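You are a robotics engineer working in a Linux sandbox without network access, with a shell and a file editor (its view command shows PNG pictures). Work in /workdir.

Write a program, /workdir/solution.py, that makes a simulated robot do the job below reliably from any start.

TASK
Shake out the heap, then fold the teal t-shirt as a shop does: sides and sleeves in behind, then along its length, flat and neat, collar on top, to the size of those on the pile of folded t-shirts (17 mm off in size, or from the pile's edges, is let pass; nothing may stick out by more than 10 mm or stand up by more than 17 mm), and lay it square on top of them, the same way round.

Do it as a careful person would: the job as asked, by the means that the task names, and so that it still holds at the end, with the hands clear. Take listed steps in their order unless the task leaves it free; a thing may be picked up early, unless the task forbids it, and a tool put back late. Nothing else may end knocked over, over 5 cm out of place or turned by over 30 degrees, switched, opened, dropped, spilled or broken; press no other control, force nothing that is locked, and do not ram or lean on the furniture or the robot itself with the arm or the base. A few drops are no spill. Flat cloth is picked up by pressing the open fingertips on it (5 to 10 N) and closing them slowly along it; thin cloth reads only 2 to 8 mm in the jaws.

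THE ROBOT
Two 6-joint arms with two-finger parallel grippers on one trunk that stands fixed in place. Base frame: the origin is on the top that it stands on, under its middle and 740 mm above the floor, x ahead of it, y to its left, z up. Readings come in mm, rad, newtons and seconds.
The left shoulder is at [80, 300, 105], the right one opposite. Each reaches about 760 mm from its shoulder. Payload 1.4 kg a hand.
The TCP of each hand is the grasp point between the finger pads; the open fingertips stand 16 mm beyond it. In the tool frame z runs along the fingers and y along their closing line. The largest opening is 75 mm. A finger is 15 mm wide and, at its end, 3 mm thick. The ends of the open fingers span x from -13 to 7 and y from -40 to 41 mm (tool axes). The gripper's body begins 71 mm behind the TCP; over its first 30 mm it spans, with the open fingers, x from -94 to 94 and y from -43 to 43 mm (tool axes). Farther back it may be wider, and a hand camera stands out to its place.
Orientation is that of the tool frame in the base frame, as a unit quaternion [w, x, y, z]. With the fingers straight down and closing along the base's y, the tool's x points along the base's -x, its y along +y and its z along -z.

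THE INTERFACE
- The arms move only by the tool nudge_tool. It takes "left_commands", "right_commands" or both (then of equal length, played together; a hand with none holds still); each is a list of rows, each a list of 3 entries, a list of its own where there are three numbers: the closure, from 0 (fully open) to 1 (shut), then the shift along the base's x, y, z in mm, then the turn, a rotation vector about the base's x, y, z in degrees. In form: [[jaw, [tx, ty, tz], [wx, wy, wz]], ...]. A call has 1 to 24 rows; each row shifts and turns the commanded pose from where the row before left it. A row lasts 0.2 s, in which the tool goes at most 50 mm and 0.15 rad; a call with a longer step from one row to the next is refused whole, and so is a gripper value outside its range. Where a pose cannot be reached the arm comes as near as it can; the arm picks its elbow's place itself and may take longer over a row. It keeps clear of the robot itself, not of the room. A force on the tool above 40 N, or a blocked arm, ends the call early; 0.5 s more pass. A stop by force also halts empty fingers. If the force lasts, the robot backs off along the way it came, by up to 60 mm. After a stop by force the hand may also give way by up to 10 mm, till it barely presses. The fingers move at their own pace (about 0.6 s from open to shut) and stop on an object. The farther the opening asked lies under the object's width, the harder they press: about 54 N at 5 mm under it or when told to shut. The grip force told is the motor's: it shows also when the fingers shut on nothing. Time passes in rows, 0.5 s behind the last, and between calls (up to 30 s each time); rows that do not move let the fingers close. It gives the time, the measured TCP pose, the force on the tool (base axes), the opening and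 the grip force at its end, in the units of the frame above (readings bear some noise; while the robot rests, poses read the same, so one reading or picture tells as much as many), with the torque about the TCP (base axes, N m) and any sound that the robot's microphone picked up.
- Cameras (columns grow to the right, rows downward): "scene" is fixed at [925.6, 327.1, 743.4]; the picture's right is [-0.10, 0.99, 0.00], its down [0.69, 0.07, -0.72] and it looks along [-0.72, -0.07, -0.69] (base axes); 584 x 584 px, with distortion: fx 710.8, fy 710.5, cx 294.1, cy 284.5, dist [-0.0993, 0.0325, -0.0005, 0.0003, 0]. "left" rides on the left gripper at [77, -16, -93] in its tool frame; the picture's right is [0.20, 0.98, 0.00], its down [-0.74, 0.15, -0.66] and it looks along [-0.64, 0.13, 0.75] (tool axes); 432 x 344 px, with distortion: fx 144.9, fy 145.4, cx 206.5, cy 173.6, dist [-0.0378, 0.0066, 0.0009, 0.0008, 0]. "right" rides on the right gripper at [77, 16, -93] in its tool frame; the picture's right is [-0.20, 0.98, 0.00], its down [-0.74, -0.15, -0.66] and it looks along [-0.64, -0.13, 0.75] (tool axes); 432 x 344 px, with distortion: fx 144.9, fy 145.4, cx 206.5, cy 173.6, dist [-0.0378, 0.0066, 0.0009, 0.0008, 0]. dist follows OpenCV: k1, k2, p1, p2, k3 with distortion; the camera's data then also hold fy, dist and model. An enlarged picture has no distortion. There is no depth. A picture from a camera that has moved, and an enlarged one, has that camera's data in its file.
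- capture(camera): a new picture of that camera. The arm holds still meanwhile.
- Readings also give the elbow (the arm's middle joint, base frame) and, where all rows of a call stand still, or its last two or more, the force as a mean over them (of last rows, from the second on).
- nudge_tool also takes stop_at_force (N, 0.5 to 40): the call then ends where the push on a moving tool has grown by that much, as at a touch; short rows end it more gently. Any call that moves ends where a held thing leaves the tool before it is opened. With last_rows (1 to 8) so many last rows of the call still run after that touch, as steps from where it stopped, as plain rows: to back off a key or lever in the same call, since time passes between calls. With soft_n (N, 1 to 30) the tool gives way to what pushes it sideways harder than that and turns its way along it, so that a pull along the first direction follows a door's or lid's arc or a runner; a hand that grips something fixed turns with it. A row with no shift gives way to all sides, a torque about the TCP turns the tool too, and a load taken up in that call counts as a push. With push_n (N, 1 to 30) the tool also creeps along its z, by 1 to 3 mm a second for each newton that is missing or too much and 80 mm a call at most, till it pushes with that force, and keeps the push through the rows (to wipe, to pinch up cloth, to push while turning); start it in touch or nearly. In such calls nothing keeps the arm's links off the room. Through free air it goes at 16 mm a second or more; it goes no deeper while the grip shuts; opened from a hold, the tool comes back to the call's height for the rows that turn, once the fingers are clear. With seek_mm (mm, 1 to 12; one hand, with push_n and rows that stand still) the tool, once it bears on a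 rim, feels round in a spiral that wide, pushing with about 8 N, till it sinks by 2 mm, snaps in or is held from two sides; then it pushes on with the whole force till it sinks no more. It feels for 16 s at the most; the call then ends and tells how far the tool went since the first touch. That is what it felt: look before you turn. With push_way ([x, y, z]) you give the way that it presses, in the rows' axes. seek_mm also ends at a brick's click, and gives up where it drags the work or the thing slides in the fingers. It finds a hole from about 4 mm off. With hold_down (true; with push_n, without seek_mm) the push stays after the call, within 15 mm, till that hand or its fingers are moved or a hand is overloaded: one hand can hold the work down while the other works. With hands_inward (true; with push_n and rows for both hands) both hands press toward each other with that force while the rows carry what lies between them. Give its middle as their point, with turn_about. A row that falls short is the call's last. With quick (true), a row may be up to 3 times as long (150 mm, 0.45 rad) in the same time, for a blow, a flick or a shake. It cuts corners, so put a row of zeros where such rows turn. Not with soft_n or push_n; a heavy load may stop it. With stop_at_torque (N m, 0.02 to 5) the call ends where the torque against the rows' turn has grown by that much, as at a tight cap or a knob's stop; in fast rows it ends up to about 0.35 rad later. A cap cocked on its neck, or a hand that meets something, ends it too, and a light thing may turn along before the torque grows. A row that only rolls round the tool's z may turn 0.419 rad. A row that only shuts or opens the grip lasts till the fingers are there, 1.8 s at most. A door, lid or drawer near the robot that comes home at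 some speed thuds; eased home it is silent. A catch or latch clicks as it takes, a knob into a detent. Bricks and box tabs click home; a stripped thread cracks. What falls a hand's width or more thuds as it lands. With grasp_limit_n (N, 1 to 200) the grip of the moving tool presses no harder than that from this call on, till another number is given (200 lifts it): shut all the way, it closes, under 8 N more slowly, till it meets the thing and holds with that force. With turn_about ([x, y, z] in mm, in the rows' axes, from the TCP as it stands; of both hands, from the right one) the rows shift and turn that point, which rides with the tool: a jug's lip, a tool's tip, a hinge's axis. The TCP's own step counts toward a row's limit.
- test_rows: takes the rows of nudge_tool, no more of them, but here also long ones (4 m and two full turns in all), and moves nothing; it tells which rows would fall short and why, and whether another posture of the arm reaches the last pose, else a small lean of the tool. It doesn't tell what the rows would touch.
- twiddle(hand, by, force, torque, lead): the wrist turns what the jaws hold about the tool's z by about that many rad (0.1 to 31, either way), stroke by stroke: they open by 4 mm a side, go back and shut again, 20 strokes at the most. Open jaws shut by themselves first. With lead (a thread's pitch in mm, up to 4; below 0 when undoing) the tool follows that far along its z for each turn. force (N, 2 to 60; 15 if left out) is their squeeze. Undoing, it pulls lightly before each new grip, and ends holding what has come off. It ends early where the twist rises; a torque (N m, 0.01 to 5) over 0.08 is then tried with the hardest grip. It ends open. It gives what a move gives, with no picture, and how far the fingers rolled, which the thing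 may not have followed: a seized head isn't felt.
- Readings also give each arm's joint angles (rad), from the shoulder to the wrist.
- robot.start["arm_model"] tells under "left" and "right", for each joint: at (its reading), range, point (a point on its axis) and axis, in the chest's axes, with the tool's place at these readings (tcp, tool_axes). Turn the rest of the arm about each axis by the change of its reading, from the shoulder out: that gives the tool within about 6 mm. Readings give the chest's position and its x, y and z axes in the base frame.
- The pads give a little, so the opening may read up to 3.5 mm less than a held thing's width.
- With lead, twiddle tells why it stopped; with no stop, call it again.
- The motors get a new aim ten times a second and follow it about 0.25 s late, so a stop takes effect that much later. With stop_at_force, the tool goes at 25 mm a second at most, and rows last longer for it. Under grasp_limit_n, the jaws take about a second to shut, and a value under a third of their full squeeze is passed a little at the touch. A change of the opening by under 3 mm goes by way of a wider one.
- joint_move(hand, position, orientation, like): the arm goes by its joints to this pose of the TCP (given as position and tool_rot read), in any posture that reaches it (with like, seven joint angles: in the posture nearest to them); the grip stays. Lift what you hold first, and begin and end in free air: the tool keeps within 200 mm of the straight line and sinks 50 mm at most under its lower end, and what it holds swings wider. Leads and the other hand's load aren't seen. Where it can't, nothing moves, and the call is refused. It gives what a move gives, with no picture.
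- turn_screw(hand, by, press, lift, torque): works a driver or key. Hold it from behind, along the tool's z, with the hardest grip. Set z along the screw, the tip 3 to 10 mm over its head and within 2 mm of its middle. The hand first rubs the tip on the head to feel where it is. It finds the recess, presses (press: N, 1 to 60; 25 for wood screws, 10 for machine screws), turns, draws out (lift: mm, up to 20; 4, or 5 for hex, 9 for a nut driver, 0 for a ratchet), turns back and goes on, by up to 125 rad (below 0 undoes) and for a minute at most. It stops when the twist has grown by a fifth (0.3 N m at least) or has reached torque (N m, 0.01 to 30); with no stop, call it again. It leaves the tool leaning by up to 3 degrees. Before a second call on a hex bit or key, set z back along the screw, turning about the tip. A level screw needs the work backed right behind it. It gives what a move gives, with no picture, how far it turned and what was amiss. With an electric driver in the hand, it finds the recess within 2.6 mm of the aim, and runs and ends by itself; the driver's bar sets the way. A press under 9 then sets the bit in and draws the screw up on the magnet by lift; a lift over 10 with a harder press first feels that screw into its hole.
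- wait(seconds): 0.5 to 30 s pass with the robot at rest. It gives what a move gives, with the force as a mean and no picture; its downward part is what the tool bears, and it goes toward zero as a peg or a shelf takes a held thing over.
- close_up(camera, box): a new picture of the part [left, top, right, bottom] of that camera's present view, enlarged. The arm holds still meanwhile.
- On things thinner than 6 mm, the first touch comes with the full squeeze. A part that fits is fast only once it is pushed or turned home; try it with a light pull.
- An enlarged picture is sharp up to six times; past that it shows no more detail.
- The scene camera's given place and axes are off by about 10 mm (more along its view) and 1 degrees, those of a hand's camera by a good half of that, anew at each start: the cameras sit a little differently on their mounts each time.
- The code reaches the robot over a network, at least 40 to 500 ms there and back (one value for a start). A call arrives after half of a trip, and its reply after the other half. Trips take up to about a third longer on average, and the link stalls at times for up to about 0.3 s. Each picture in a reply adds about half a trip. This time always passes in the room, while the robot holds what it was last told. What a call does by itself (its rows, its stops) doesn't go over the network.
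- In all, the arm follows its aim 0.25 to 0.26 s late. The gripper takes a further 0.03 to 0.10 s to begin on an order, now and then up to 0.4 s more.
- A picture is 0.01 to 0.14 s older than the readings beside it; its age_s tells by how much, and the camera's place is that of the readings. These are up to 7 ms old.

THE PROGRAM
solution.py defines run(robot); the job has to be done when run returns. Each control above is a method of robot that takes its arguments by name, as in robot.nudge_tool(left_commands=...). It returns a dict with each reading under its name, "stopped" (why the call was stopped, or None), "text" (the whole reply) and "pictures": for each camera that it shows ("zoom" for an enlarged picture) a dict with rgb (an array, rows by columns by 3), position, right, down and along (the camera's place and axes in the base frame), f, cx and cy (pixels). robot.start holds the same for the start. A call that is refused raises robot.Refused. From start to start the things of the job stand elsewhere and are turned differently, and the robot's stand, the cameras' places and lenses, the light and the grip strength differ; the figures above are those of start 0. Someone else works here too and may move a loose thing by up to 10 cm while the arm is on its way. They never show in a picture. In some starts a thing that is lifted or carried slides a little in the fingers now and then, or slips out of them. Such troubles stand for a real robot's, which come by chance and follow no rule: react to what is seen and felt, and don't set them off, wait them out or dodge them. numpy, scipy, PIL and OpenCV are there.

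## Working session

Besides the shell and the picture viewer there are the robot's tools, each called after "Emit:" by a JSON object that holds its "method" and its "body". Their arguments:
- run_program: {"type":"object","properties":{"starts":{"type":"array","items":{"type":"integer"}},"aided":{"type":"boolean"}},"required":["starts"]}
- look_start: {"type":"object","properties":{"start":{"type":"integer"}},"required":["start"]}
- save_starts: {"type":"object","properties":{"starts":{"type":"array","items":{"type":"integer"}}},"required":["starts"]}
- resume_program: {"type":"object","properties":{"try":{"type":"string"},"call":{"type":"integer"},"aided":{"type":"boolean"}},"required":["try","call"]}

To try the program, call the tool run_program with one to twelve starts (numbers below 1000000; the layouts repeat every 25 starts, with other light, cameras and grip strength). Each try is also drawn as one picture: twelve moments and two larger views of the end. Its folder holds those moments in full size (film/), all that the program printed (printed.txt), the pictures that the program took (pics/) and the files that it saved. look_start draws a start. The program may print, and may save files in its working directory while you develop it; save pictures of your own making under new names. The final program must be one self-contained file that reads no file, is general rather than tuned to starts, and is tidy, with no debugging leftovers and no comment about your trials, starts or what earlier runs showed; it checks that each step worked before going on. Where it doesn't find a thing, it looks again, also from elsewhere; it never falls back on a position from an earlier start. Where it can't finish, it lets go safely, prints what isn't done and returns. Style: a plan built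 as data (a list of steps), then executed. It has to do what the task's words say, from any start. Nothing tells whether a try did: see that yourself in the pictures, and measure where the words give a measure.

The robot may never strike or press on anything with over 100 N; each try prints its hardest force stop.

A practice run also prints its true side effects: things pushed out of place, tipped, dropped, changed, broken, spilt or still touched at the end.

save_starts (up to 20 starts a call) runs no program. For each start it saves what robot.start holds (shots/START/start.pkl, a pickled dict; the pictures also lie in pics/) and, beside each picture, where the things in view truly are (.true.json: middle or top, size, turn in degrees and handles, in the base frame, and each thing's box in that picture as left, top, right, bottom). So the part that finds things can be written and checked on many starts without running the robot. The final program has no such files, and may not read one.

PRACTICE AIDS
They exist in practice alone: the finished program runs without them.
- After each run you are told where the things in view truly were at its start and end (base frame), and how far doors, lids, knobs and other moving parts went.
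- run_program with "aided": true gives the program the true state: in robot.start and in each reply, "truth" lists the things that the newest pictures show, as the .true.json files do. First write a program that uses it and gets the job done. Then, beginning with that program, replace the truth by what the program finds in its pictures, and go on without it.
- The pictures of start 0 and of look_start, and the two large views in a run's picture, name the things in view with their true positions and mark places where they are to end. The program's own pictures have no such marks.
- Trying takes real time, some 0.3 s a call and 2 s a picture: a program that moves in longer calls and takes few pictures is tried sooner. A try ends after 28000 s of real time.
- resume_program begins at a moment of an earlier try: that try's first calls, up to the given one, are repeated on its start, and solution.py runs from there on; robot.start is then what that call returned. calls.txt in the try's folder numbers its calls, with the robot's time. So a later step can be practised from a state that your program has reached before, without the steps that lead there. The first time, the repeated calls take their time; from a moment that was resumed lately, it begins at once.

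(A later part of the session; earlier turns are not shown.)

```bash
cd /workdir/dev; cat src/a_model.py src/b_arms.py
```

```text
import collections
import itertools
import math

import cv2
import numpy as np
from scipy.ndimage import map_coordinates
from scipy.spatial.transform import Rotation

HANDS = ('left', 'right')
UP = np.array([0.0, 0.0, 1.0])


class Trouble(Exception):
    """A step went wrong. The hands let go, and the plan goes on from what the cameras show."""


def heading(angle):
    """Level unit vector at an angle in degrees."""
    return np.array([math.cos(math.radians(angle)), math.sin(math.radians(angle)), 0.0])


def bearing(v):
    return math.degrees(math.atan2(v[1], v[0]))


def wrap(angle, turn=360):
    return (angle + turn / 2) % turn - turn / 2


def level(point, z=0.0):
    return np.array([point[0], point[1], z], float)


def turned(axis, angle):
    return Rotation.from_rotvec(axis * angle, degrees=True).as_matrix()


class Frame:
    """A place and a direction on the table. Called with (ahead, left, up), it gives a point of the base frame."""

    def __init__(self, origin, angle):
        self.origin, self.angle = level(origin), angle
        self.ahead, self.left = heading(angle), heading(angle + 90)

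    def __call__(self, ahead, left=0.0, up=0.0):
        return self.origin + self.ahead * ahead + self.left * left + UP * up

    def place(self, points):
        return self.origin[:2] + np.asarray(points) @ np.array([self.ahead[:2], self.left[:2]])

    def local(self, points):
        return (np.asarray(points)[..., :2] - self.origin[:2]) @ np.array([self.ahead[:2], self.left[:2]]).T


# ------------------------------------------------------------------ the arms' geometry (mm, rad)

BASE = {'left': np.array([60.0, 300.0, 105.0]), 'right': np.array([60.0, -300.0, 105.0])}
MIRROR = {'left': -1, 'right': 1}
UPPER_ARM, ELBOW_OFFSET, FOREARM, WRIST = 264.0, 60.0, 245.0, 74.0
TCP = np.array([44.5, 0.0, 166.0])      # from the wrist's hub, in tool axes
TIP = np.array([-1.0, 0.0, 16.0])       # middle between the fingertips, from the TCP
LOW = np.array([-2.58, -0.75, 0.45, -1.536, -1.535, -2.059])
HIGH = np.array([2.58, 2.059, 3.054, 1.536, 1.535, 2.059])
MARGIN = np.array([0.12, 0.12, 0.12, 0.12, 0.33, 0.12])     # kept from the limits; two wrist axes line up at the fifth's
HAND_BALLS = np.array(                  # x, y, z from the TCP and radius: body, camera and open fingers
    [[-45, 0, -150, 36], [-45, 0, -110, 36], [-72, 0, -84, 30], [-15, 0, -80, 28], [-25, 0, -42, 22], [0, 0, -5, 20],
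     [15, 6, -112, 14], [48, 11, -108, 14], [80, 16, -103, 22]]
    + [[x, side * y, z, radius] for side in (-1, 1)
       for x, y, z, radius in ([-68, 52, -76, 28], [-15, 54, -76, 28], [-25, 48, -42, 22], [-6, 40, -8, 15])], float)
RADII = np.r_[55, 52, 52, 58, 78, 30, 30, 30, 30, 40, 50, 42, 44, HAND_BALLS[:, 3]]
ABOVE_FINGERS = np.r_[[True] * 13, HAND_BALLS[:, 2] < -60]
BASE_RADIUS, POST_RADIUS = 62, 35       # of an arm's base and of the post at the origin
FOOT = np.array([42.0, 102.0, 45.0])    # how far the plate under an arm's base counts as reaching
ROOM = 30                               # kept between the robot's parts


def attitude(yaw, tilt=0.0):
    """Tool axes for pinching up a ridge that runs along yaw, with the fingers tilted toward it."""
    return Rotation.from_euler('ZY', [yaw, -tilt], degrees=True).as_matrix() @ np.diag([-1.0, 1.0, -1.0])


def ridge_of(axes):
    return bearing(np.cross(axes[:, 1], UP))


def chain(hand, q):
    """TCP, tool axes and the centres of the balls that cover the arm, for joints of any leading shape."""
    a, b, c, d, e, f = np.moveaxis(np.asarray(q, float)[..., None], -2, 0)
    out = np.concatenate([np.cos(a), np.sin(a), 0 * a], -1)
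    side = np.concatenate([-np.sin(a), np.cos(a), 0 * a], -1)

    def way(angle):
        return out * np.sin(angle) + UP * np.cos(angle)

    def between(start, end, shares):
        return start[..., None, :] + (end - start)[..., None, :] * shares[:, None]

    shoulder = BASE[hand] + 20 * out
    elbow = shoulder + UPPER_ARM * way(b)
    bend = elbow + ELBOW_OFFSET * way(b + c - math.pi / 2)
    wrist = bend + FOREARM * way(b + c)
    x, z = way(b + c + d + math.pi / 2), way(b + c + d)
    hub = wrist + WRIST * z
    motors = np.stack([wrist + 12 * z, hub, hub - 62 * x], -2)
    y, z = side * np.cos(e) + z * np.sin(e), z * np.cos(e) - side * np.sin(e)
    x, y = x * np.cos(f) + y * np.sin(f), y * np.cos(f) - x * np.sin(f)
    axes = np.stack([x, y, z], -1)
    tcp = hub + axes @ TCP
    balls = [between(shoulder, elbow, np.arange(2, 6) / 5), between(bend, wrist, np.r_[0.08, 0.4:1:5j]), motors,
             tcp[..., None, :] + (HAND_BALLS[:, :3] * [1, MIRROR[hand], 1]) @ np.swapaxes(axes, -1, -2)]
    return tcp, axes, np.concatenate(balls, -2)


def fingertips(hand, q):
    tcp, axes, _ = chain(hand, q)
    return tcp + axes @ TIP


def gaps(first, second):
    """For each ball of one arm, the room to the other arm."""
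    distance = np.linalg.norm(first[..., :, None, :] - second[..., None, :, :], axis=-1)
    return (distance - RADII[:, None] - RADII).min(-1)


def outside_box(beyond):
    """How far points lie outside a box, from how far they lie beyond its faces along each of its axes."""
    return np.linalg.norm(np.maximum(beyond, 0), axis=-1) + np.minimum(beyond.max(-1), 0)


def own_gaps(hand, balls):
    """For each ball of the hand, the room to its own upper arm, base and foot, and to the post."""
    hand_balls = balls[..., 10:, :]
    upper_arm = (np.linalg.norm(hand_balls[..., None, :] - balls[..., None, :4, :], axis=-1) - RADII[:4]).min(-1)
    from_base = hand_balls - BASE[hand]
    base = np.hypot(np.linalg.norm(from_base[..., :2], axis=-1), np.maximum(0, from_base[..., 2])) - BASE_RADIUS
    foot = outside_box(np.abs(hand_balls - level(BASE[hand])) - FOOT)
    post = np.linalg.norm(hand_balls[..., :2], axis=-1) - POST_RADIUS
    return np.minimum.reduce([upper_arm, base, foot, post]) - RADII[10:]


def firmness(yaw, lean, tilt, swing):
    """Weights on turns about a ridge along yaw, about the closing line and about the vertical."""
    return np.array([lean * heading(yaw), tilt * heading(yaw + 90), swing * UP])


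class Planner:
    """Finds postures ({hand: joints}) that keep the arms clear of each other, of the table and of the pile."""

    def __init__(self):
        self.pile = None

    def settle(self, joints, goals, inertia):
        """Joints that best meet the goals, from the given ones on, and the cost that is left.

        A goal is (fingertip point, tool axes, firmness). Hands without a goal stay and are kept clear of."""
        moved = [hand for hand in HANDS if hand in goals]
        before = np.concatenate([joints[hand] for hand in moved])
        parked = {hand: chain(hand, joints[hand])[2] for hand in joints if hand not in goals}
        low, high = np.tile(LOW + MARGIN, len(moved)), np.tile(HIGH - MARGIN, len(moved))

        def misfit(x):
            parts, balls = [inertia * (x - before), 400 * (x - np.clip(x, low, high))], dict(parked)
            for i, hand in enumerate(moved):
                point, wanted, weights = goals[hand]
                tcp, axes, balls[hand] = chain(hand, x[:, 6 * i:6 * i + 6])
                turn = Rotation.from_matrix(axes @ wanted.T).as_rotvec()
                body, radii = balls[hand][:, ABOVE_FINGERS], RADII[ABOVE_FINGERS]
                parts += [2 * (tcp + axes @ TIP - point), turn @ weights.T,
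                          x[:, 6 * i + 4, None] * np.interp(point[2], (220, 360), (0, 25)),   # high up, a straight wrist
                          np.maximum(0, ROOM - own_gaps(hand, balls[hand])),
                          0.5 * np.maximum(0, min(point[2], 45) + 15 + radii - body[..., 2])]
                if self.pile:
                    parts.append(np.maximum(0, 22 + radii - self.pile.distance(body)))
            if len(balls) == 2:
                parts.append(np.maximum(0, ROOM - gaps(balls['left'], balls['right'])))
            return np.concatenate(parts, 1)

        x, unit = before.copy(), np.eye(len(before))
        for _ in range(40):
            errors = misfit(np.vstack([x, x + 1e-5 * unit]))
            slope = (errors[1:] - errors[0]).T / 1e-5
            steps = [-np.linalg.solve(slope.T @ slope + damping * unit, slope.T @ errors[0])
                     for damping in (1, 30, 1e3, 3e4, 1e6)]
            trials = x + np.array([step * 0.4 / max(np.abs(step).max(), 0.4) for step in steps] + [0 * x])
            costs = (misfit(trials) ** 2).sum(1)
            x = trials[costs.argmin()]
            if costs[-1] - costs.min() < 0.002 + 0.001 * costs.min():
                break
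        return dict(joints, **{hand: x[6 * i:6 * i + 6] for i, hand in enumerate(moved)}), costs.min()

    def stance(self, joints, grips, swing):
        """Joints with level fingertips over each grip (point, ridge yaw, tilt), and their cost."""
        joints, goals = dict(joints), {}
        for hand, (point, yaw, tilt) in grips.items():
            toward = point - BASE[hand]
            far = np.clip((np.hypot(*toward[:2]) - 200) / 450, 0, 1)
            roll = math.radians(np.clip(wrap(bearing(toward) - yaw), -105, 105))
            joints[hand] = np.array([math.radians(bearing(toward)), 1.2 * far, 2.2 - 1.5 * far, 0.9 - 0.4 * far, 0, roll])
            goals[hand] = (point, attitude(yaw, tilt), firmness(yaw, 200, 8, swing))
        joints = self.settle(joints, {hand: (point + 30 * UP, *rest) for hand, (point, *rest) in goals.items()}, 0.1)[0]
        joints, cost = self.settle(joints, goals, 0.1)
        return self.shifted(joints, {hand: goals[hand][0] for hand in goals}), cost

    def shifted(self, joints, points):
        """The same attitudes with the fingertips at other points, the closing lines level."""
        goals = {}
        for hand, point in points.items():
            axes = chain(hand, joints[hand])[1]
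            yaw = ridge_of(axes)
            tilt = math.degrees(math.atan2(axes[:, 2] @ heading(yaw), -axes[2, 2]))
            goals[hand] = (point, attitude(yaw, tilt), firmness(yaw, 200, 30, 60))
        return self.settle(joints, goals, 1)[0]

    def route(self, joints, ways, step, leans=None, turn=0.0):
        """Joints that take the fingertips through the ways' points, in steps of that length, and their mean cost.

        Two hands turn with the line between them, one hand by `turn` degrees. At each point the fingers lean
        by `leans` degrees to the left of that line (from the right hand to the left one), if they can."""
        hands = list(ways)
        points = {hand: np.array([fingertips(hand, joints[hand]), *ways[hand]]) for hand in hands}
        start = {hand: chain(hand, joints[hand])[1] for hand in hands}
        legs = np.max([np.linalg.norm(np.diff(points[hand], axis=0), axis=1) for hand in hands], 0)
        marks = np.r_[0, np.cumsum(legs + 1e-6)]
        stops = np.linspace(0, marks[-1], math.ceil(marks[-1] / step) + 1)
        track = {hand: np.stack([np.interp(stops, marks, column) for column in points[hand].T], 1) for hand in hands}
        if len(hands) == 2:
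            across = track['left'] - track['right']
            line = np.degrees(np.unwrap(np.arctan2(across[:, 1], across[:, 0])))
        else:
            line = ridge_of(start[hands[0]]) + turn * stops / stops[-1]
        lean = {}
        for hand in hands:
            fingers = start[hand][:, 2]
            now = math.degrees(math.atan2(fingers @ heading(line[0] + 90), -fingers[2]))
            lean[hand] = np.interp(stops, marks, np.r_[now, leans or np.zeros(len(legs))]) - now
        stages, total = [], 0.0
        for i in range(1, len(stops)):
            goals = {hand: (track[hand][i],
                            turned(heading(line[i]), lean[hand][i]) @ turned(UP, line[i] - line[0]) @ start[hand],
                            firmness(line[i], 8, 20, 20)) for hand in hands}
            joints, cost = self.settle(joints, goals, 4)
            stages.append({hand: joints[hand] for hand in hands})
            total += cost
        return stages, total / len(stages)

    def best_stance(self, joints, grips, ways, leans=None, swing=30):
        """Of the ways to stand over the grips (point, ridge yaw), the one that best suits what follows, and its cost."""
        options = {}
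        for hand, (point, yaw) in grips.items():
            tried = [(self.stance({}, {hand: (point, yaw + flip, tilt)}, swing)[1], yaw + flip, tilt)
                     for flip in (0, 180) for tilt in (-15, 5, 30)]
            options[hand] = [(point, yaw, tilt) for cost, yaw, tilt in tried if cost < min(tried)[0] + 90]
        found = []
        for choice in itertools.product(*options.values()):
            posture, cost = self.stance(joints, dict(zip(grips, choice)), swing)
            if all(max(np.abs(posture[hand] - other[hand]).max() for hand in grips) > 0.15 for other, _ in found):
                found.append((posture, cost + self.route(posture, ways, 90, leans)[1]))
        return min(found, key=lambda option: option[1])
# ------------------------------------------------------------------ moving the arms

STIFFNESS = np.array([80, 80, 80, 10, 10, 10.0])                 # N m per rad
FRICTION = np.array([0.006, 0.015, 0.017, 0.021, 0.010, 0.016])  # rad by which a joint trails its command
SAG = np.array([0, -0.002, 0.005, 0, 0, 0])
SHUT, HALF_OPEN, WIDE_OPEN = 1.0, 0.5, 0.0
EMPTY = 0.7                                                      # mm that shut fingers read with no cloth in them


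def lookout(hand, yaw):
    """High, folded posture in which the hand's camera looks down on the table."""
    return np.array([yaw, -0.24, 1.12, 1.44, -0.2 * MIRROR[hand], 1.95 * MIRROR[hand]])


def pressing(hand, q, force):
    """What the soft joints must be told beyond q for the fingertips to press straight down with that force."""
    heights = fingertips(hand, np.vstack([q, q + 1e-5 * np.eye(6)]))[:, 2]
    return -force * (heights[1:] - heights[0]) / 1e-2 / STIFFNESS


class Arms:
    """Both arms, driven by their joints through the rows of nudge_tool."""

    def __init__(self, robot):
        self.robot, self.reply, self.planner = robot, robot.start, Planner()
        self.offset = {hand: np.zeros(6) for hand in HANDS}      # true joints less read joints
        self.joints = {hand: self.measured(hand) for hand in HANDS}
        self.command = dict(self.joints)
        self.trend = {hand: np.zeros(6) for hand in HANDS}       # the way in which each joint last moved
        self.jaw = dict.fromkeys(HANDS, WIDE_OPEN)

    def measured(self, hand):
        a, sign = self.reply[hand + '_joint angles'], MIRROR[hand]
        return np.array([sign * a[0], a[1], a[3], a[4], sign * (a[5] - math.pi / 2), sign * a[6]]) + self.offset[hand]

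    def tip(self, hand):
        return fingertips(hand, self.joints[hand])

    def opening(self, hand):
        return self.reply[hand + '_opening']

    def holds(self, hand):
        return self.jaw[hand] == SHUT and self.opening(hand) > EMPTY

    def anchor(self):
        """Make the commanded poses known, since rows only tell changes."""
        for hand in HANDS:
            q, sign = np.clip(self.command[hand], LOW + 0.03, HIGH - 0.03), MIRROR[hand]
            tcp, axes, _ = chain(hand, q)
            like = [sign * q[0], q[1], 0.0, q[2], q[3], sign * q[4] + math.pi / 2, sign * q[5]]
            try:
                self.reply = self.robot.joint_move(
                    hand=hand, position=tcp.tolist(), like=[float(angle) for angle in like],
                    orientation=np.roll(Rotation.from_matrix(axes).as_quat(), 1).tolist())
                self.command[hand] = q
            except self.robot.Refused:
                continue

    def play(self, stages, jaw=None, force=0.0, quick=False):
        """Go through the stages ({hand: joints}). Jaw and downward force are one value, or one for each stage."""
        hands, rows = list(stages[0]), []
        was = {hand: self.measured(hand) for hand in hands}
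        last = {hand: self.command[hand] for hand in hands}
        for stage, closure, push in zip(stages, np.broadcast_to(jaw, len(stages)), np.broadcast_to(force, len(stages))):
            aim = {}
            for hand, q in stage.items():
                if q is not self.joints[hand]:
                    self.trend[hand] = np.clip(self.trend[hand] + (q - was[hand]) / 0.006, -1, 1)
                self.joints[hand] = was[hand] = q
                self.jaw[hand] = self.jaw[hand] if closure is None else float(closure)
                aim[hand] = np.clip(q - self.offset[hand] + FRICTION * self.trend[hand] - SAG + pressing(hand, q, push),
                                    LOW + 0.01, HIGH - 0.01)
            rows += self.split(last, aim, 3 if quick else 1)
            last = aim
        for first in range(0, len(rows), 24):
            self.send(rows[first:first + 24], quick)

    def split(self, last, aim, pace):
        """Rows ({hand: (joints, row)}) from one command to the next, none too long."""
        for count in itertools.count(1):
            steps, longest = {}, 0.0
            for hand in aim:
                q = np.linspace(last[hand], aim[hand], count + 1)
                tcp, axes, _ = chain(hand, q)
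                shifts = np.diff(tcp, axis=0)
                turns = Rotation.from_matrix(axes[1:] @ np.swapaxes(axes[:-1], 1, 2)).as_rotvec()
                longest = max(longest, np.linalg.norm(shifts, axis=1).max() / 49, np.linalg.norm(turns, axis=1).max() / 0.147,
                              np.abs(q[1] - q[0]).max() / 0.16)
                steps[hand] = [(at, [self.jaw[hand], shift.tolist(), np.degrees(turn).tolist()])
                               for at, shift, turn in zip(q[1:], shifts, turns)]
            if longest <= pace:
                return [{hand: steps[hand][i] for hand in aim} for i in range(count)]

    def send(self, rows, quick):
        commands = {hand + '_commands': [row[hand][1] for row in rows] for hand in rows[0]}
        try:
            self.reply = self.robot.nudge_tool(**commands, quick=quick)
        except self.robot.Refused as refusal:
            self.joints = {hand: self.measured(hand) for hand in HANDS}
            raise Trouble(f'a move was refused: {refusal}') from None
        self.command.update({hand: rows[-1][hand][0] for hand in rows[0]})
        trace_move(self, rows)  #dev
        if self.reply['stopped'] or any(words in self.reply['text'] for words in ('out of reach', 'commanded pose is now')):
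            for hand in rows[0]:
                self.joints[hand] = self.measured(hand)
                self.command[hand] = self.joints[hand] - self.offset[hand]
            raise Trouble(self.reply['stopped'] or 'an arm fell short')

    def grip(self, hands, jaw):
        self.play([{hand: self.joints[hand] for hand in hands}], jaw)

    def carry(self, ways, step=20, leans=None, turn=0.0, quick=False):
        """Take the fingertips through the ways' points, `step` mm to a row."""
        self.play(self.planner.route(self.joints, ways, step, leans, turn)[0], quick=quick)

    def travel(self, goals, jaw=None):
        """Take empty hands to other postures: directly or folded up, at once or in turn, whichever is clear."""
        def folded(q):
            return np.array([q[0], -0.2, 1.25, 1.35, 0.0, q[5]])

        options, count = {}, 15
        for hand in HANDS:
            start, end = self.joints[hand], goals.get(hand)
            vias = [[], [folded(end)], [folded(start)], [folded(start), folded(end)]] if hand in goals else [[]]
            options[hand] = []
            for via in vias:
                corners = np.array([start, *via, goals.get(hand, start)])
                marks = np.r_[0, np.cumsum(np.abs(np.diff(corners, axis=0)).max(1) + 1e-6)]
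                path = np.stack([np.interp(np.linspace(0, marks[-1], count), marks, column) for column in corners.T], 1)
                balls = chain(hand, path)[2]
                clear = (balls[..., 2] - RADII).min(1)
                risk = max(0, min(clear[0], clear[-1], 130) - 5 - clear.min()) + max(0, 20 - own_gaps(hand, balls).min())
                options[hand].append((path, balls, marks[-1], 0.2 * risk))
        along, wait, done = np.arange(count), np.zeros(count, int), np.full(count, count - 1)
        timings = [(along, along), (np.r_[along, done], np.r_[wait, along]), (np.r_[wait, along], np.r_[along, done])]
        ranked = []
        for left, right, (i, j) in itertools.product(options['left'], options['right'], timings):
            room = gaps(left[1][i], right[1][j]).min(1)
            length = max(left[2], right[2]) if len(i) == count else left[2] + right[2]
            ranked.append((length + left[3] + right[3] + 0.2 * max(0, min(40, room[0], room[-1]) - room.min()),
                           {'left': left[0][i], 'right': right[0][j]}))
        paths = min(ranked, key=lambda option: option[0])[1]
        self.play([{hand: paths[hand][i] for hand in goals} for i in range(1, len(paths['left']))], jaw)

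    def press(self, points, force):
        """From just above, set the fingertips on the points and press, without pushing sideways."""
        joints, stages = self.joints, []
        for height in (20, 12, 6, 1, -2):
            joints = self.planner.shifted(joints, {hand: point + UP * (height + 7 * abs(chain(hand, joints[hand])[1][2, 0]))
                                                   for hand, point in points.items()})
            stages.append({hand: joints[hand] for hand in points})
        self.play(stages + stages[-1:] * 2, force=np.array([0, 0, 0, 0, 0.2, 0.6, 1]) * force)

    def shut(self, drifts, force, rows):
        """Close the pressing fingers slowly along the cloth, while each hand moves by its drift."""
        hands = list(drifts)
        stages = [{hand: self.joints[hand] for hand in hands}] * rows
        if np.any(list(drifts.values())):
            end = self.planner.shifted(self.joints, {hand: self.tip(hand) + drifts[hand] for hand in hands})
            stages = [{hand: self.joints[hand] + share * (end[hand] - self.joints[hand]) for hand in hands}
                      for share in np.linspace(0, 1, rows + 1)[1:]]
        self.play(stages, np.linspace(self.jaw[hands[0]], SHUT, rows + 1)[1:], force * np.linspace(1.05, 0.8, rows))
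        self.play(stages[-1:], SHUT, force * 0.8)

    def release(self, hands, wipes=None, jaw=HALF_OPEN):
        """Open, stroke the pinched ridge flat by the wipes, if any, and rise."""
        self.grip(hands, jaw)
        start = {hand: (self.tip(hand), chain(hand, self.joints[hand])[1]) for hand in hands}
        strokes = [(share, 0) for share in (0.25, 0.5, 0.75, 1)] if wipes else []
        joints, stages = self.joints, []
        for share, rise in strokes + [(1, 20), (1, 45), (1, 80)]:
            goals = {hand: (tip + UP * rise + (share * wipes[hand] if wipes else 0), axes, 8 * np.eye(3))
                     for hand, (tip, axes) in start.items()}
            joints = self.planner.settle(joints, goals, 2)[0]
            stages.append({hand: joints[hand] for hand in hands})
        self.play(stages)
```

```bash
cd /workdir/dev; cat src/d_things.py src/e_shirt.py src/f_bench.py
```

```text
# ------------------------------------------------------------------ the things on the table

THICKNESS = 21                          # of a folded shirt; its edge lies half as high


def signed_depth(mask):
    """How many mm each cell lies inside the mask's edge; below zero outside it."""
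    return np.where(mask, depth_in(mask) - CELL / 2, CELL / 2 - depth_in(~mask))


def sample(field, points):
    """A map's values at points of any leading shape."""
    cells = np.moveaxis(to_cells(points), -1, 0)
    return map_coordinates(field.astype(np.float32), cells[::-1].reshape(2, -1), order=1, mode='nearest').reshape(cells.shape[1:])


def free_top(eyes, views):
    """The part of the table that is bare, or has only the shirt on it."""
    red, yellow, _ = eyes.colours(views, 0)
    bare = ((np.abs(red) < 0.12) & (np.abs(yellow) < 0.14)) | ((red < -0.5) & (yellow > -0.5))
    top = grown(grown(2 * bare.sum(0) > np.isfinite(red).sum(0), 24), -36)
    clear = np.min([np.linalg.norm(MAP - BASE[hand][:2], axis=-1) for hand in HANDS], 0) > 100
    return grown(filled(outline_of(top)), 12) & clear & (MAP[..., 0] > 70)


def box_of(mask, angle):
    """Middle, length and width of the mask along about that direction, from its straight sides."""
    points = outline_of(mask)
    for _ in range(3):
        frame = Frame(points.mean(0), angle)
        along, across = frame.local(points).T
        middle = np.abs(along - (along.min() + along.max()) / 2) < 0.36 * np.ptp(along)
        sides = [middle & (sign * across > 0) for sign in (1, -1)]
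        angle += math.degrees(np.mean([np.polyfit(along[side], across[side], 1)[0] for side in sides]))
    left, right = (np.median(across[side]) for side in sides)
    back, front = np.percentile(along, [4, 99.5])
    return Frame(frame((back + front) / 2, (left + right) / 2), angle), front - back + CELL, left - right + CELL


class Pile:
    """The folded shirts: the height of the top one's edge, its size, and a frame in its middle that points to the collar."""

    def __init__(self, eyes, views, height=None):
        def warmth(z):
            red, yellow, _ = eyes.colours(views, z)
            return yellow + np.maximum(red, yellow)     # red is cut off in bright pictures

        def agreement(z):
            shown = warmth(z) / half
            both = near & (np.isfinite(shown).sum(0) > 1)
            return (agreed(shown > 1, np.isfinite(shown)) & both).sum() / (1 + ((shown > 1).any(0) & both).sum())

        warm = warmth(height or 30)
        core = grown(np.nansum(warm.clip(-0.2, 0.45), 0) > 0.2 * np.isfinite(warm).sum(0), -24)
        if core.sum() * CELL ** 2 < 6000:
            raise Trouble('the pile is not in sight')
        core = filled(outline_of(core))
        near = grown(core, 70)
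        half = np.array([np.nanmedian(np.r_[each[core], 0.5]) for each in warm])[:, None, None] / 2
        self.height = height or max(np.arange(1.5, 5) * THICKNESS, key=agreement)
        warm = warmth(self.height)
        self.mask = filled(outline_of(agreed(warm > half, np.isfinite(warm)) & near))
        _, (first, second), angle = cv2.minAreaRect(outline_of(self.mask).astype(np.float32))
        angle += 90 * (second > first)
        frame, length, width = box_of(self.mask, angle)
        ends = frame.local(MAP[self.mask])
        ends = ends[np.abs(ends[:, 0]) > length / 2 - 14, 0]
        self.frame, self.length, self.width = box_of(self.mask, frame.angle + 180 * (np.sign(ends).sum() > 0))

    def distance(self, points):
        """How far points lie outside the pile."""
        local = np.concatenate([np.abs(self.frame.local(points)), points[..., 2:]], -1)
        return outside_box(local - [self.length / 2 + 8, self.width / 2 + 8, self.height + 8])


class Cloth:
    """The teal shirt as the views show it from above."""

    def __init__(self, eyes, views, height):
        red, yellow, light = eyes.colours(views, height)
        seen = np.isfinite(red)
        teal = agreed((red < -0.36) & (yellow > -0.5), seen) & grown(agreed((red < -0.5) & (yellow > -0.5), seen), 6)
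        if grown(teal, -6).sum() * CELL ** 2 < 4000:
            raise Trouble('the shirt is not in sight')
        whole = outline_of(grown(grown(teal, -4), 24))
        hull = grown(filled(cv2.convexHull(whole.astype(np.float32))[:, 0]), -24)
        paler = agreed((red < -0.14) | ((yellow > 0.3) & (red < 0.02)), seen) & hull
        self.outline = outline_of(grown(grown(teal | paler, -3), 3) & grown(hull, 12))
        self.mask = filled(self.outline)
        self.depth = signed_depth(self.mask)
        self.area, self.middle = self.mask.sum() * CELL ** 2, MAP[self.mask].mean(0)
        self.whole = not (grown(self.mask, 8) & ~seen.any(0)).any()
        printed = grown(grown(paler & agreed(red > -0.45, seen) & (self.depth > 10), -5), 5)
        self.print = MAP[printed].mean(0) if printed.sum() * CELL ** 2 > 2000 else None
        inked = (red > -0.45) & ((red < -0.07) | (yellow > 0.25)) & (self.depth > 10)
        sun, wave = (np.concatenate([MAP[grown(each, -4)] for each in inked & (sign * (yellow + 0.1) > 0)]) for sign in (1, -1))
        clear = min(len(sun), len(wave)) * CELL ** 2 > 350 * len(views)
        self.chest = Frame(wave.mean(0), bearing(sun.mean(0) - wave.mean(0))) if clear else None    # looks to the collar

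    def footing(self, spots, yaw):
        """How far inside the cloth both half-open fingertips stand at these spots, for a ridge along yaw."""
        return np.min([sample(self.depth, spots + Frame((0, 0), yaw)(along, across)[:2])
                       for along in (-7, 7) for across in (-19, 19)], 0)

    def hold_near(self, point, yaw, margin=8):
        """The place nearest to the point where the fingers can pinch a ridge along yaw."""
        spots = MAP[self.depth > 0]
        lack = np.maximum(0, margin - self.footing(spots, yaw))
        return spots[(np.linalg.norm(spots - point[:2], axis=1) + 8 * lack).argmin()]

    def ends(self):
        """The two points of the outline that lie farthest apart."""
        hull = cv2.convexHull(self.outline.astype(np.float32))[:, 0].astype(float)
        return max(itertools.combinations(hull, 2), key=lambda pair: np.linalg.norm(pair[0] - pair[1]))

    def bluntness(self, point):
        return (np.linalg.norm(MAP[self.mask] - point, axis=1) < 50).sum()

    def fitted(self, frame, points):
        """The frame, moved so that its points lie on the outline, and how far inside it each of them then lies."""
        def misfit(x):
            return sample(self.depth, Frame(x[:2], x[2] / 4).place(points))

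        x = np.array([*frame.origin[:2], 4 * frame.angle])
        for tolerance in np.repeat([25, 10, 4], 4):
            errors = misfit(x)
            slope = np.stack([(misfit(x + step) - misfit(x - step)) / 4 for step in 2 * np.eye(3)], 1)
            weights = 1 / (1 + (errors / tolerance) ** 2)
            x -= np.linalg.solve(slope.T @ (slope * weights[:, None]) + 0.05 * np.eye(3), slope.T @ (weights * errors))
        return Frame(x[:2], x[2] / 4), misfit(x)
# ------------------------------------------------------------------ how the shirt lies
# The shirt's frame has its origin between the collar's points and looks away from the hem. Marks are (ahead, left) in mm.

HALF_WIDTH, SLEEVE_SPAN, PRINT_AT = 155, 470, -155
SHORTEST = 380                          # from the hem to the collar's points, for the shirt to count as laid out


def mirrored(marks):
    """Marks on the left side, and back again on the right side."""
    return np.array([(ahead, side * left) for side in (1, -1) for ahead, left in marks[::side]], float)


COLLAR_MARKS = mirrored([(-9, 15), (-3, 42), (-11, 70)])


def hem_marks(half):
    return mirrored([(0, left) for left in (15, 45, 75, 105)] + [(ahead, half) for ahead in (35, 60, 85, 110)])


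def extent(cloth, frame, half=70):
    """Where the cloth begins and ends along the frame's axis."""
    ahead, left = frame.local(cloth.outline).T
    near = ahead[np.abs(left) < half]
    return (np.percentile(near, 15), near.max()) if len(near) else (0, 0)


def hem_of(cloth, tolerance):
    """A frame on the hem's middle and half the hem's width, if the hem and both its corners lie flat."""
    found = []
    for angle in range(0, 360, 4):
        ahead, left = Frame((0, 0), angle).local(cloth.outline).T
        back = np.percentile(ahead, 3)
        sides = left[(ahead > back + 35) & (ahead < back + 100)]
        if ahead.max() - back > 220 and abs(np.ptp(sides) / 2 - HALF_WIDTH) < 18:
            half = np.ptp(sides) / 2 - 3
            frame = Frame(Frame((0, 0), angle)(back, (sides.min() + sides.max()) / 2), angle)
            found.append((np.abs(sample(cloth.depth, frame.place(hem_marks(half)))).mean(), half, frame))
    if found:
        _, half, frame = min(found, key=lambda option: option[0])
        frame, misfit = cloth.fitted(frame, hem_marks(half))
        trace('  hem?', round(half), _f(misfit))  #dev
        if np.percentile(np.abs(misfit), 85) < tolerance:
            return frame, half
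    return None


def flat_shirt(cloth):
    """The shirt's frame, if it lies flat from the hem to the collar, either way up."""
    hem = hem_of(cloth, 9)
    if hem:
        frame, half = hem
        length = extent(cloth, frame)[1]
        sides = mirrored([(ahead - length, half) for ahead in (40, 80, 120)])
        shirt, misfit = cloth.fitted(Frame(frame(length), frame.angle),
                                     np.r_[COLLAR_MARKS, mirrored([(-25, 98), (-38, 124)]), sides])
        trace('  flat?', round(length), _f(misfit), cloth.print is not None and _f(shirt.local(cloth.print)))  #dev
        if length > SHORTEST and np.percentile(np.abs(misfit), 80) < 12:
            return shirt
    return None


def face_up(cloth, shirt):
    """Whether the print shows in its place on the chest."""
    return cloth.print is not None and (np.abs(shirt.local(cloth.print) - [PRINT_AT, 0]) < [40, 24]).all()
# ------------------------------------------------------------------ handling cloth

NEAREST, FARTHEST = 200, 590            # from its base, where a hand works well on the table


def other(hand):
    return HANDS[hand == 'left']


def resting(hand):
    return lookout(hand, -0.6 * MIRROR[hand])


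def straining(hand, points, farthest=FARTHEST):
    """A cost for working at these points: small within easy reach, large beyond it."""
    toward = np.asarray(points)[..., :2] - BASE[hand][:2]
    reach = np.linalg.norm(toward, axis=-1)
    return (np.maximum(0, reach - farthest) ** 2 + 0.002 * (reach - 400) ** 2
            + 0.5 * np.maximum(0, NEAREST - reach) ** 2 + 0.5 * np.maximum(0, 70 - toward[..., 0]) ** 2)


def in_reach(points, slack=0):
    """Whether each (hand, point) lies where that hand can pinch, or no more than `slack` beyond."""
    return all(np.linalg.norm(point[:2] - BASE[hand][:2]) < 655 + slack for hand, point in points)


def abreast(poses):
    """Ways for both hands through poses (x, y, z, bearing from the right hand to the left one, span)."""
    poses = np.array(poses, float)
    across = np.array([heading(angle) * span / 2 for angle, span in poses[:, 3:]])
    return {'left': poses[:, :3] + across, 'right': poses[:, :3] - across}


def pose_of(points):
    across = points['left'] - points['right']
    return np.array([*(points['left'] + points['right']) / 2, 90 + wrap(bearing(across) - 90), np.linalg.norm(across[:2])])


class Bench:
    """The table as last seen, and the ways in which the hands pick cloth up from it and lay it down."""

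    def __init__(self, robot):
        self.arms = Arms(robot)
        self.planner, self.eyes = self.arms.planner, Eyes(self.arms)
        self.top = self.pile = self.cloth = None

    def overlook(self, place):
        """Views from high up on both sides of a place."""
        yaws = {hand: math.radians(bearing(level(place) - BASE[hand])) - 0.5 * MIRROR[hand] for hand in HANDS}
        self.arms.travel({hand: lookout(hand, np.clip(yaws[hand], -0.65, 0.65)) for hand in HANDS}, SHUT)
        if any(self.arms.holds(hand) for hand in HANDS):
            raise Trouble('cloth hangs on a finger')
        return [self.eyes.look(hand) for hand in HANDS]

    def enlarged(self, views, mask, height):
        outline = outline_of(grown(mask, 35))
        return [self.eyes.look_closely(view, np.c_[outline, np.full(len(outline), height)]) for view in views]

    def find_cloth(self, place, height=4):
        """Look at the shirt, first where it should be, and from other places until all of it is seen."""
        views = []
        for spot in (place, (400, 350), (400, -350), (400, 0)):
            views += self.overlook(spot)
            try:
                cloth = Cloth(self.eyes, views, height)
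            except Trouble:
                continue
            if cloth.whole:
                close = self.enlarged(views if len(views) == 2 else self.overlook(cloth.middle), cloth.mask, height)
                closer = Cloth(self.eyes, close, height)
                self.cloth = closer if closer.whole else cloth
                record(self, close, height)  #dev
                return
        self.cloth = Cloth(self.eyes, views, height)
        record(self, views, height)  #dev

    def find_pile(self):
        views = self.overlook(self.pile.frame.origin)
        rough = Pile(self.eyes, views, self.pile.height)
        views = self.enlarged(views, rough.mask, rough.height)
        self.pile = self.planner.pile = Pile(self.eyes, views)
        keep('pile', views=[view.__dict__ for view in views], wood=self.eyes.wood, height=rough.height)  #dev
        return self.pile

    def lying_at(self, point):
        """The height at which cloth is pinched at this point of the table or of the pile."""
        return level(point, self.pile.height + 14 if self.pile.distance(level(point)) < -5 else 2)

    def place_for(self, angles, outline, points):
        """The frame in which the outline lies on the free table and each (hand, ahead, left, farthest) is in reach.

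        The angles that it may have come with costs of their own."""
        room = signed_depth(self.top & ~grown(self.pile.mask, 20))
        origins = MAP[::5, ::5][room[::5, ::5] > 0]
        edge = np.concatenate([np.linspace(a, b, 4, endpoint=False) for a, b in zip(outline, np.roll(outline, -1, 0))])
        best = []
        for angle, cost in angles.items():
            turn = Frame((0, 0), angle)
            cost += 0.3 * (np.maximum(0, 10 - sample(room, origins[:, None] + turn.place(edge))) ** 2).sum(1)
            for hand, ahead, left, farthest in points:
                spots = origins + turn(ahead, left)[:2]
                cost += straining(hand, spots, farthest)
                cost += 0.1 * np.maximum(0, 60 - self.pile.distance(np.c_[spots, np.zeros(len(spots))])) ** 2
            best.append((Frame(origins[cost.argmin()], angle), cost.min()))
        frame, cost = min(best, key=lambda option: option[1])
        trace('  place', _f(frame.origin[:2]), round(frame.angle), 'cost', round(cost)); mark(frame.place(outline), (255, 255, 0), True)  #dev
        return frame

    def pinch(self, grips, ways, leans=None, jaw=HALF_OPEN, force=6, rows=5, least=EMPTY, swing=30, inward=0):
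        """Pinch up the cloth at the grips ({hand: (point, ridge yaw)}), in a stance that suits the ways to come.

        The hands come `inward` mm nearer to their middle while they shut."""
        arms, hands = self.arms, list(grips)
        idle = {hand: resting(hand) for hand in HANDS if hand not in grips}
        posture, cost = self.planner.best_stance(dict(arms.joints, **idle), grips, ways, leans, swing)
        trace('  stance', round(cost), describe(posture, hands)); mark([grip[0] for grip in grips.values()])  #dev
        points = {hand: grips[hand][0] for hand in hands}
        middle = np.mean(list(points.values()), 0)
        outward = {hand: (point - middle) / (np.linalg.norm(point - middle) + 1) for hand, point in points.items()}
        high, *above = (self.planner.shifted(posture, {hand: points[hand] + apart * outward[hand] + up * UP for hand in hands})
                        for apart, up in ((25, 130), (5, 75), (0, 45), (0, 32)))
        arms.travel(high, jaw)
        self.check_unmoved(points)
        arms.play([{hand: stage[hand] for hand in hands} for stage in above])
        for extra in (0, 4):
            arms.press({hand: points[hand] for hand in hands}, force + extra)
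            arms.shut({hand: -inward * outward[hand] for hand in hands}, force + extra, rows)
            hands = [hand for hand in hands if arms.opening(hand) < least]
            if not hands:
                return
            arms.play([{hand: above[-1][hand] for hand in hands}] * 2, jaw)
        raise Trouble('the fingers caught too little cloth')

    def check_unmoved(self, points):
        red = self.eyes.colours([self.eyes.look(hand) for hand in points], max(point[2] for point in points.values()))[0]
        near = np.min([np.linalg.norm(MAP - point[:2], axis=-1) for point in points.values()], 0) < 110
        expected = red[:, near & (self.cloth.depth > 12)]
        if (np.abs(expected) < 0.05).sum() > 0.15 * np.isfinite(expected).sum() + 30:
            raise Trouble('the shirt has moved')

    def carry(self, ways, **manner):
        """Move what the hands hold, and see that they still hold it."""
        self.arms.carry(ways, **manner)
        if not all(self.arms.holds(hand) for hand in ways):
            raise Trouble('the cloth slipped out')

    def let_go(self):
        """Lower whatever hangs from the hands onto the free table, open them and raise them."""
        arms = self.arms
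        arms.anchor()
        for hand in HANDS:
            if arms.tip(hand)[2] < 110:
                arms.release([hand], jaw=min(HALF_OPEN, arms.jaw[hand]))
        holding = [hand for hand in HANDS if arms.holds(hand)]
        if not holding:
            return
        middle = np.mean([arms.tip(hand) for hand in holding], 0)
        room = signed_depth(self.top & ~self.pile.mask)
        spots = MAP[room > min(190, room.max() - 10)]
        spot = level(spots[sum(straining(hand, spots) for hand in holding).argmin()])
        if len(holding) == 2:
            span = pose_of({hand: arms.tip(hand) for hand in HANDS})[4]
            arms.carry(abreast([[*spot[:2], height, 90, span] for height in (middle[2], 50)]), 30)
        else:
            hand = holding[0]
            arms.travel({other(hand): resting(other(hand))})
            arms.travel({hand: self.planner.stance(arms.joints, {hand: (spot + 250 * UP, bearing(spot - BASE[hand]), 0)}, 30)[0][hand]})
            arms.carry({hand: [spot + 50 * UP]}, 30)
        arms.release(holding, jaw=WIDE_OPEN)
        arms.carry({hand: [arms.tip(hand) + 100 * UP] for hand in holding}, 45)
```

```bash
cd /workdir/dev; cat src/c_eyes.py; cat tops.py; cat /tmp/res.py; ls /workdir/runs | tail -15; ls /workdir/runs/053_start6 /workdir/runs/053_start6/film
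```

```text
# ------------------------------------------------------------------ seeing

CELL = 2.0                              # mm to a cell of the table's map; its columns run along x, its rows along y
MAP_CORNER = np.array([-100.0, -700.0])
MAP = MAP_CORNER + CELL * np.stack(np.meshgrid(np.arange(480), np.arange(700)), -1)
FINGER_APEX = np.array([5.5, 0.0, 16.0])                 # the point of the shut fingers, as their camera sees it
SPREADS = np.r_[np.radians([0.8, 0.8, 0.8, 2, 2, 2]), [3.5] * 3, [0.01] * 3]   # of joint offsets and camera mounts


def to_cells(points):
    return (np.asarray(points)[..., :2] - MAP_CORNER) / CELL


def filled(outline):
    cells = np.round(to_cells(outline) * 16).astype(np.int32)
    return cv2.fillPoly(np.zeros(MAP.shape[:2], np.uint8), [cells], 1, shift=4) > 0


def grown(mask, by):
    """The mask, grown by so many mm, or shrunk if that is below zero."""
    return depth_in(~mask) <= by if by > 0 else depth_in(mask) > -by


def depth_in(mask):
    """How many mm each cell lies inside the mask."""
    return cv2.distanceTransform(mask.astype(np.uint8), cv2.DIST_L2, 5).clip(0, 1e4) * CELL


def agreed(shown, seen):
    """The cells that show something in every view that sees them."""
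    return (shown | ~seen).all(0) & seen.any(0)


def outline_of(mask):
    """Outline of the mask's largest piece, in mm."""
    pieces = cv2.findContours(mask.astype(np.uint8), cv2.RETR_EXTERNAL, cv2.CHAIN_APPROX_NONE)[0]
    return MAP_CORNER + CELL * max(pieces, key=cv2.contourArea)[:, 0]


class View:
    """A picture of a hand's camera, with the joints as they read and the camera's place on the tool."""

    def __init__(self, hand, picture, joints, opening):
        self.hand, self.rgb, self.joints, self.opening = hand, picture['rgb'], joints, opening
        self.lens = np.array([[picture['f'], 0, picture['cx']], [0, picture.get('fy', picture['f']), picture['cy']], [0, 0, 1]])
        self.distortion = np.array(picture.get('dist', np.zeros(5)), float)
        tcp, axes, _ = chain(hand, joints)
        self.mount = axes.T @ (np.array(picture['position']) - tcp)
        self.aim = axes.T @ np.array([picture['right'], picture['down'], picture['along']]).T
        self.position, self.axes = self.pose(np.zeros(12))
        self.balls = []                 # of the arms, where they may hide the table

    def pose(self, errors):
        """The camera's place and axes, given the joints' offsets and the errors of its mount."""
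        tcp, axes, _ = chain(self.hand, self.joints + errors[:6])
        return tcp + axes @ (self.mount + errors[6:9]), axes @ self.aim @ Rotation.from_rotvec(errors[9:]).as_matrix()

    def rays(self, pixels):
        flat = cv2.undistortPoints(np.array(pixels, float).reshape(-1, 1, 2), self.lens, self.distortion)[:, 0]
        rays = np.c_[flat, np.ones(len(flat))]
        return rays / np.linalg.norm(rays, axis=1, keepdims=True)

    def hidden(self, x, y):
        """Whether the gripper hides these directions."""
        return (y > -0.17) & (np.abs(x) < self.opening / 190 + np.minimum(0.66, 0.19 + 0.74 * y))

    def pixels(self, points):
        """Where points show in the picture, and whether they do."""
        local = (points - self.position) @ self.axes
        x, y = (np.clip(local[..., i] / np.maximum(local[..., 2], 1e-3), -2, 2) for i in (0, 1))
        k1, k2, p1, p2, _ = self.distortion
        square = x * x + y * y
        scale = 1 + k1 * square + k2 * square ** 2
        bent = np.stack([x * scale + 2 * p1 * x * y + p2 * (square + 2 * x * x),
                         y * scale + 2 * p2 * x * y + p1 * (square + 2 * y * y)], -1)
        pixels = bent * np.diag(self.lens)[:2] + self.lens[:2, 2]
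        inside = (pixels > 1).all(-1) & (pixels < np.array(self.rgb.shape[1::-1]) - 2).all(-1)
        return pixels.astype(np.float32), inside & ~self.hidden(x, y)

    def from_above(self, height):
        """The logarithm of the picture, laid on the map at that height, and the cells that it shows."""
        pixels, seen = self.pixels(np.dstack([MAP, np.full(MAP.shape[:2], float(height))]))
        rays = np.dstack([MAP, np.full(MAP.shape[:2], float(height))])[seen] - self.position
        rays /= np.linalg.norm(rays, axis=1, keepdims=True)
        clear = np.ones(len(rays), bool)
        for centre, radius in self.balls:
            toward = centre - self.position
            clear &= rays @ toward < math.sqrt(max(0, toward @ toward - radius ** 2))
        seen[seen] = clear
        rgb = cv2.remap(self.rgb.astype(np.float32), pixels, None, cv2.INTER_LINEAR)
        return np.log(cv2.GaussianBlur(rgb, (0, 0), 0.7) + 8), seen


def matching_rays(views):
    """Rays (view, other view, ray, other ray) to the features that two views share."""
    sift, features, found = cv2.SIFT_create(contrastThreshold=0.012), [], []
    for view in views:
        points, marks = sift.detectAndCompute(cv2.cvtColor(view.rgb, cv2.COLOR_RGB2GRAY), None)
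        rays = view.rays([point.pt for point in points])
        free = ~view.hidden(rays[:, 0] / rays[:, 2], rays[:, 1] / rays[:, 2])
        features.append((rays[free], marks[free]))
    for i, j in itertools.combinations(range(len(views)), 2):
        for best, second in cv2.BFMatcher().knnMatch(features[i][1], features[j][1], k=2):
            first, other = features[i][0][best.queryIdx], features[j][0][best.trainIdx]
            if best.distance < 0.8 * second.distance and np.linalg.norm(first - other) > 0.04:
                found.append((i, j, first, other))
    return [np.array(column) for column in zip(*found)]


def apex_ray(views):
    """Ray to the point of the shut fingers: the dark wedge that stays in place through all the views."""
    view = views[0]
    tcp, axes, _ = chain(view.hand, view.joints)
    column, row = np.round(view.pixels(tcp + axes @ FINGER_APEX)[0]).astype(int)
    brightest = np.max([each.rgb.mean(2) for each in views], 0).astype(np.float32)
    down, across = np.mgrid[-8:17, -12:13]
    wedge = np.clip(np.maximum(np.abs(across) - 1.8 - 0.33 * down, -down) + 0.5, 0, 1).astype(np.float32)
    scores = cv2.matchTemplate(brightest[row - 22:row + 31, column - 26:column + 27], wedge, cv2.TM_CCOEFF_NORMED)
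    peak = cv2.minMaxLoc(cv2.resize(scores, None, fx=5, fy=5, interpolation=cv2.INTER_CUBIC))[3]
    return view.rays([(np.array(peak) - 2) / 5 + [column - 14, row - 14]])[0]


def calibrated(views):
    """For each hand, the errors of its joints and its camera's mount with which the views agree best."""
    first, second, rays, other_rays = matching_rays(views)
    shut = {hand: [view for view in views if view.hand == hand and view.opening < 5] for hand in HANDS}
    apex = {hand: apex_ray(shut[hand]) for hand in HANDS}

    def misfit(x):
        errors = dict(zip(HANDS, x[:24].reshape(2, 12) * SPREADS))
        places, axes = (np.array(part) for part in zip(*(view.pose(errors[view.hand]) for view in views)))
        axes = axes @ Rotation.from_rotvec(x[24:].reshape(-1, 3) * 0.003).as_matrix()
        base = places[second] - places[first]
        base /= np.linalg.norm(base, axis=1, keepdims=True) + 1
        a, b = np.einsum('nij,nj->ni', axes[first], rays), np.einsum('nij,nj->ni', axes[second], other_rays)
        across, other_across = np.cross(base, a), np.cross(base, b)
        parts = [(across * b).sum(1) / np.sqrt((across ** 2 + other_across ** 2).sum(1) + 1e-3)]
        for hand in HANDS:
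            view, error = shut[hand][0], errors[hand]
            ray = view.aim @ Rotation.from_rotvec(error[9:]).apply(apex[hand])
            parts.append(np.cross(ray, FINGER_APEX - view.mount - error[6:9]))
        return np.concatenate(parts)

    x = np.zeros(24 + 3 * len(views))
    unit = np.eye(len(x))
    for tolerance in np.repeat([0.05, 0.02, 0.008, 0.004, 0.002], 3):
        errors = misfit(x)
        slope = np.stack([(misfit(x + 1e-3 * step) - errors) / 1e-3 for step in unit], 1)
        weights = (tolerance / (tolerance ** 2 + errors ** 2)) ** 2
        weights[-6:] = 1
        x -= np.linalg.solve(slope.T @ (slope * weights[:, None]) + unit, slope.T @ (weights * errors) + x)
    trace('calibration', len(rays), (np.abs(errors) < 0.003).sum(), np.round(x[:24], 1), np.abs(x[24:]).max().round(1))  #dev
    return dict(zip(HANDS, x[:24].reshape(2, 12) * SPREADS))


def wood_of(views):
    """Logarithm of the table top's colour: the commonest warm one within reach."""
    samples = []
    for view in views:
        tone, seen = view.from_above(0)
        tone = tone[seen & (np.linalg.norm(MAP - [400, 0], axis=-1) < 300)]
        samples.append(tone[tone[:, 0] > tone[:, 1] + 0.12])
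    return np.median(np.concatenate(samples), 0)


class Eyes:
    """The cameras on the hands."""

    def __init__(self, arms):
        self.arms, self.robot = arms, arms.robot
        self.errors = {hand: np.zeros(12) for hand in HANDS}
        self.wood = {}

    def view(self, hand, picture):
        arms = self.arms
        view = View(hand, picture, arms.measured(hand) - arms.offset[hand], arms.opening(hand))
        view.position, view.axes = view.pose(self.errors[hand])
        for arm in HANDS:
            balls = list(zip(chain(arm, arms.measured(arm))[2], RADII))
            view.balls += [(BASE[arm] - 40 * UP, 70)] + (balls[:10] if arm == hand else balls)
        return view

    def look(self, hand):
        return self.view(hand, self.robot.capture(camera=hand)['pictures'][hand])

    def look_closely(self, view, points):
        """An enlarged picture of the part of a view that holds the points."""
        pixels, size = view.pixels(points)[0], np.array(view.rgb.shape[1::-1])
        low = np.clip(pixels.min(0), 0, size - 40)
        high = np.clip(pixels.max(0), low + 39, size)
        reply = self.robot.close_up(camera=view.hand, box=[int(edge) for edge in (*low, *high)])
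        return self.view(view.hand, reply['pictures']['zoom'])

    def colours(self, views, height):
        """For each view and cell at that height, how much redder, yellower and lighter than the wood; NaN if unseen."""
        maps = []
        for view in views:
            tone, seen = view.from_above(height)
            red, green, blue = np.moveaxis(np.where(seen[..., None], tone - self.wood[view.hand], np.nan), -1, 0)
            maps.append([red - green, green - blue, green])
        return np.moveaxis(np.array(maps), 1, 0)

    def calibrate(self):
        """Look around from several postures and work out how the joints and the cameras are off. Gives the views."""
        arms = self.arms
        views = [self.look(hand) for hand in HANDS]
        arms.anchor()
        for yaws in ((-0.65, -0.25), (-0.2, 0.2), (0.25, 0.65)):
            arms.travel({hand: lookout(hand, yaw) for hand, yaw in zip(HANDS, yaws)}, SHUT)
            views += [self.look(hand) for hand in HANDS]
        working = {hand: (np.array([330.0, -130.0 * MIRROR[hand], 150.0]), 25 * MIRROR[hand], 10) for hand in HANDS}
        arms.travel(arms.planner.stance(arms.joints, working, 30)[0])
        views += [self.look(hand) for hand in HANDS]
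        self.errors = calibrated(views)
        for view in views:
            view.position, view.axes = view.pose(self.errors[view.hand])
        for hand in HANDS:
            arms.offset[hand] = self.errors[hand][:6]
            arms.joints[hand] = arms.joints[hand] + arms.offset[hand]
            self.wood[hand] = wood_of([view for view in views if view.hand == hand])
        return views[2:8]
import sys,glob,os; sys.path.insert(0,'/workdir/dev')
from mont import *
run=sys.argv[1]; S=sys.argv[2].split(','); w=int(sys.argv[3]) if len(sys.argv)>3 else 300; rows=[]
for s in S:
    d=f'/workdir/runs/{run}_start{s}'; d=d if glob.glob(d+'/top*') else f'/workdir/data/{run}/{s}'
    fs=sorted(glob.glob(d+'/top*.png')); rows.append([(cv2.imread(f)[30:330,60:440],f'{s}:{f[-7:-4]}') for f in fs])
n=int(sys.argv[4]) if len(sys.argv)>4 else max(map(len,rows)); ims=[]; lab=[]
for r in rows:
    r=r+[(np.zeros((10,10,3),np.uint8),'')]*(-len(r)%n); ims+=[a for a,b in r]; lab+=[b for a,b in r]
cv2.imwrite('/workdir/dev/m1.png',mont(ims,n,(w,int(w*300/380)),lab))
import sys,glob,json,pickle; sys.path.insert(0,'/workdir/dev')
from vw import *
run=sys.argv[1]; ims=[]; lab=[]
for s in sys.argv[2].split(','):
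    D=f'/workdir/data/{run}/{s}/'; fp=sorted(glob.glob(D+'k*_pile.pkl'))[-1]; d,V_=views_of(fp); e=Eyes.__new__(Eyes); e.wood=d['wood']; P=Pile(e,V_)
    fs=sorted(glob.glob(D+'k*_cloth.pkl')); after=[f for f in fs if f>fp][0]
    
    for v in views_of(after)[1]: ims.append(top(v,P.height+28,P.frame,145,1.5,(229,189),.95)); lab.append(s+' '+v.hand)
cv2.imwrite('/workdir/dev/m1.png',mont(ims,4,None,lab))
052_start6
052_start7
052_start8
053_start0
053_start1
053_start10
053_start12
053_start17
053_start20
053_start21
053_start3
053_start4
053_start6
053_start7
053_start8
/workdir/runs/053_start6:
calls.txt
film
film.png
gl004.jpg
gl007.jpg
gl009.jpg
gl011.jpg
gl013.jpg
gl015.jpg
gl018.jpg
gl019.jpg
k001_survey.pkl
k002_cloth.pkl
k003_cloth.pkl
k004_glance.pkl
k005_cloth.pkl
k006_cloth.pkl
k007_glance.pkl
k008_cloth.pkl
k009_glance.pkl
k010_cloth.pkl
k011_glance.pkl
k012_cloth.pkl
k013_glance.pkl
k014_cloth.pkl
k015_glance.pkl
k016_cloth.pkl
k017_pile.pkl
k018_glance.pkl
k019_glance.pkl
k020_cloth.pkl
k021_truth.pkl
log.txt
pics
printed.txt
solution.py
top002.png
top003.png
top005.png
top006.png
top008.png
top010.png
top012.png
top014.png
top016.png
top017.png
top020.png

/workdir/runs/053_start6/film:
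00_0s.png
01_35s.png
02_62s.png
03_92s.png
04_115s.png
05_150s.png
06_188s.png
07_223s.png
08_275s.png
09_335s.png
10_397s.png
11_420s.png
```

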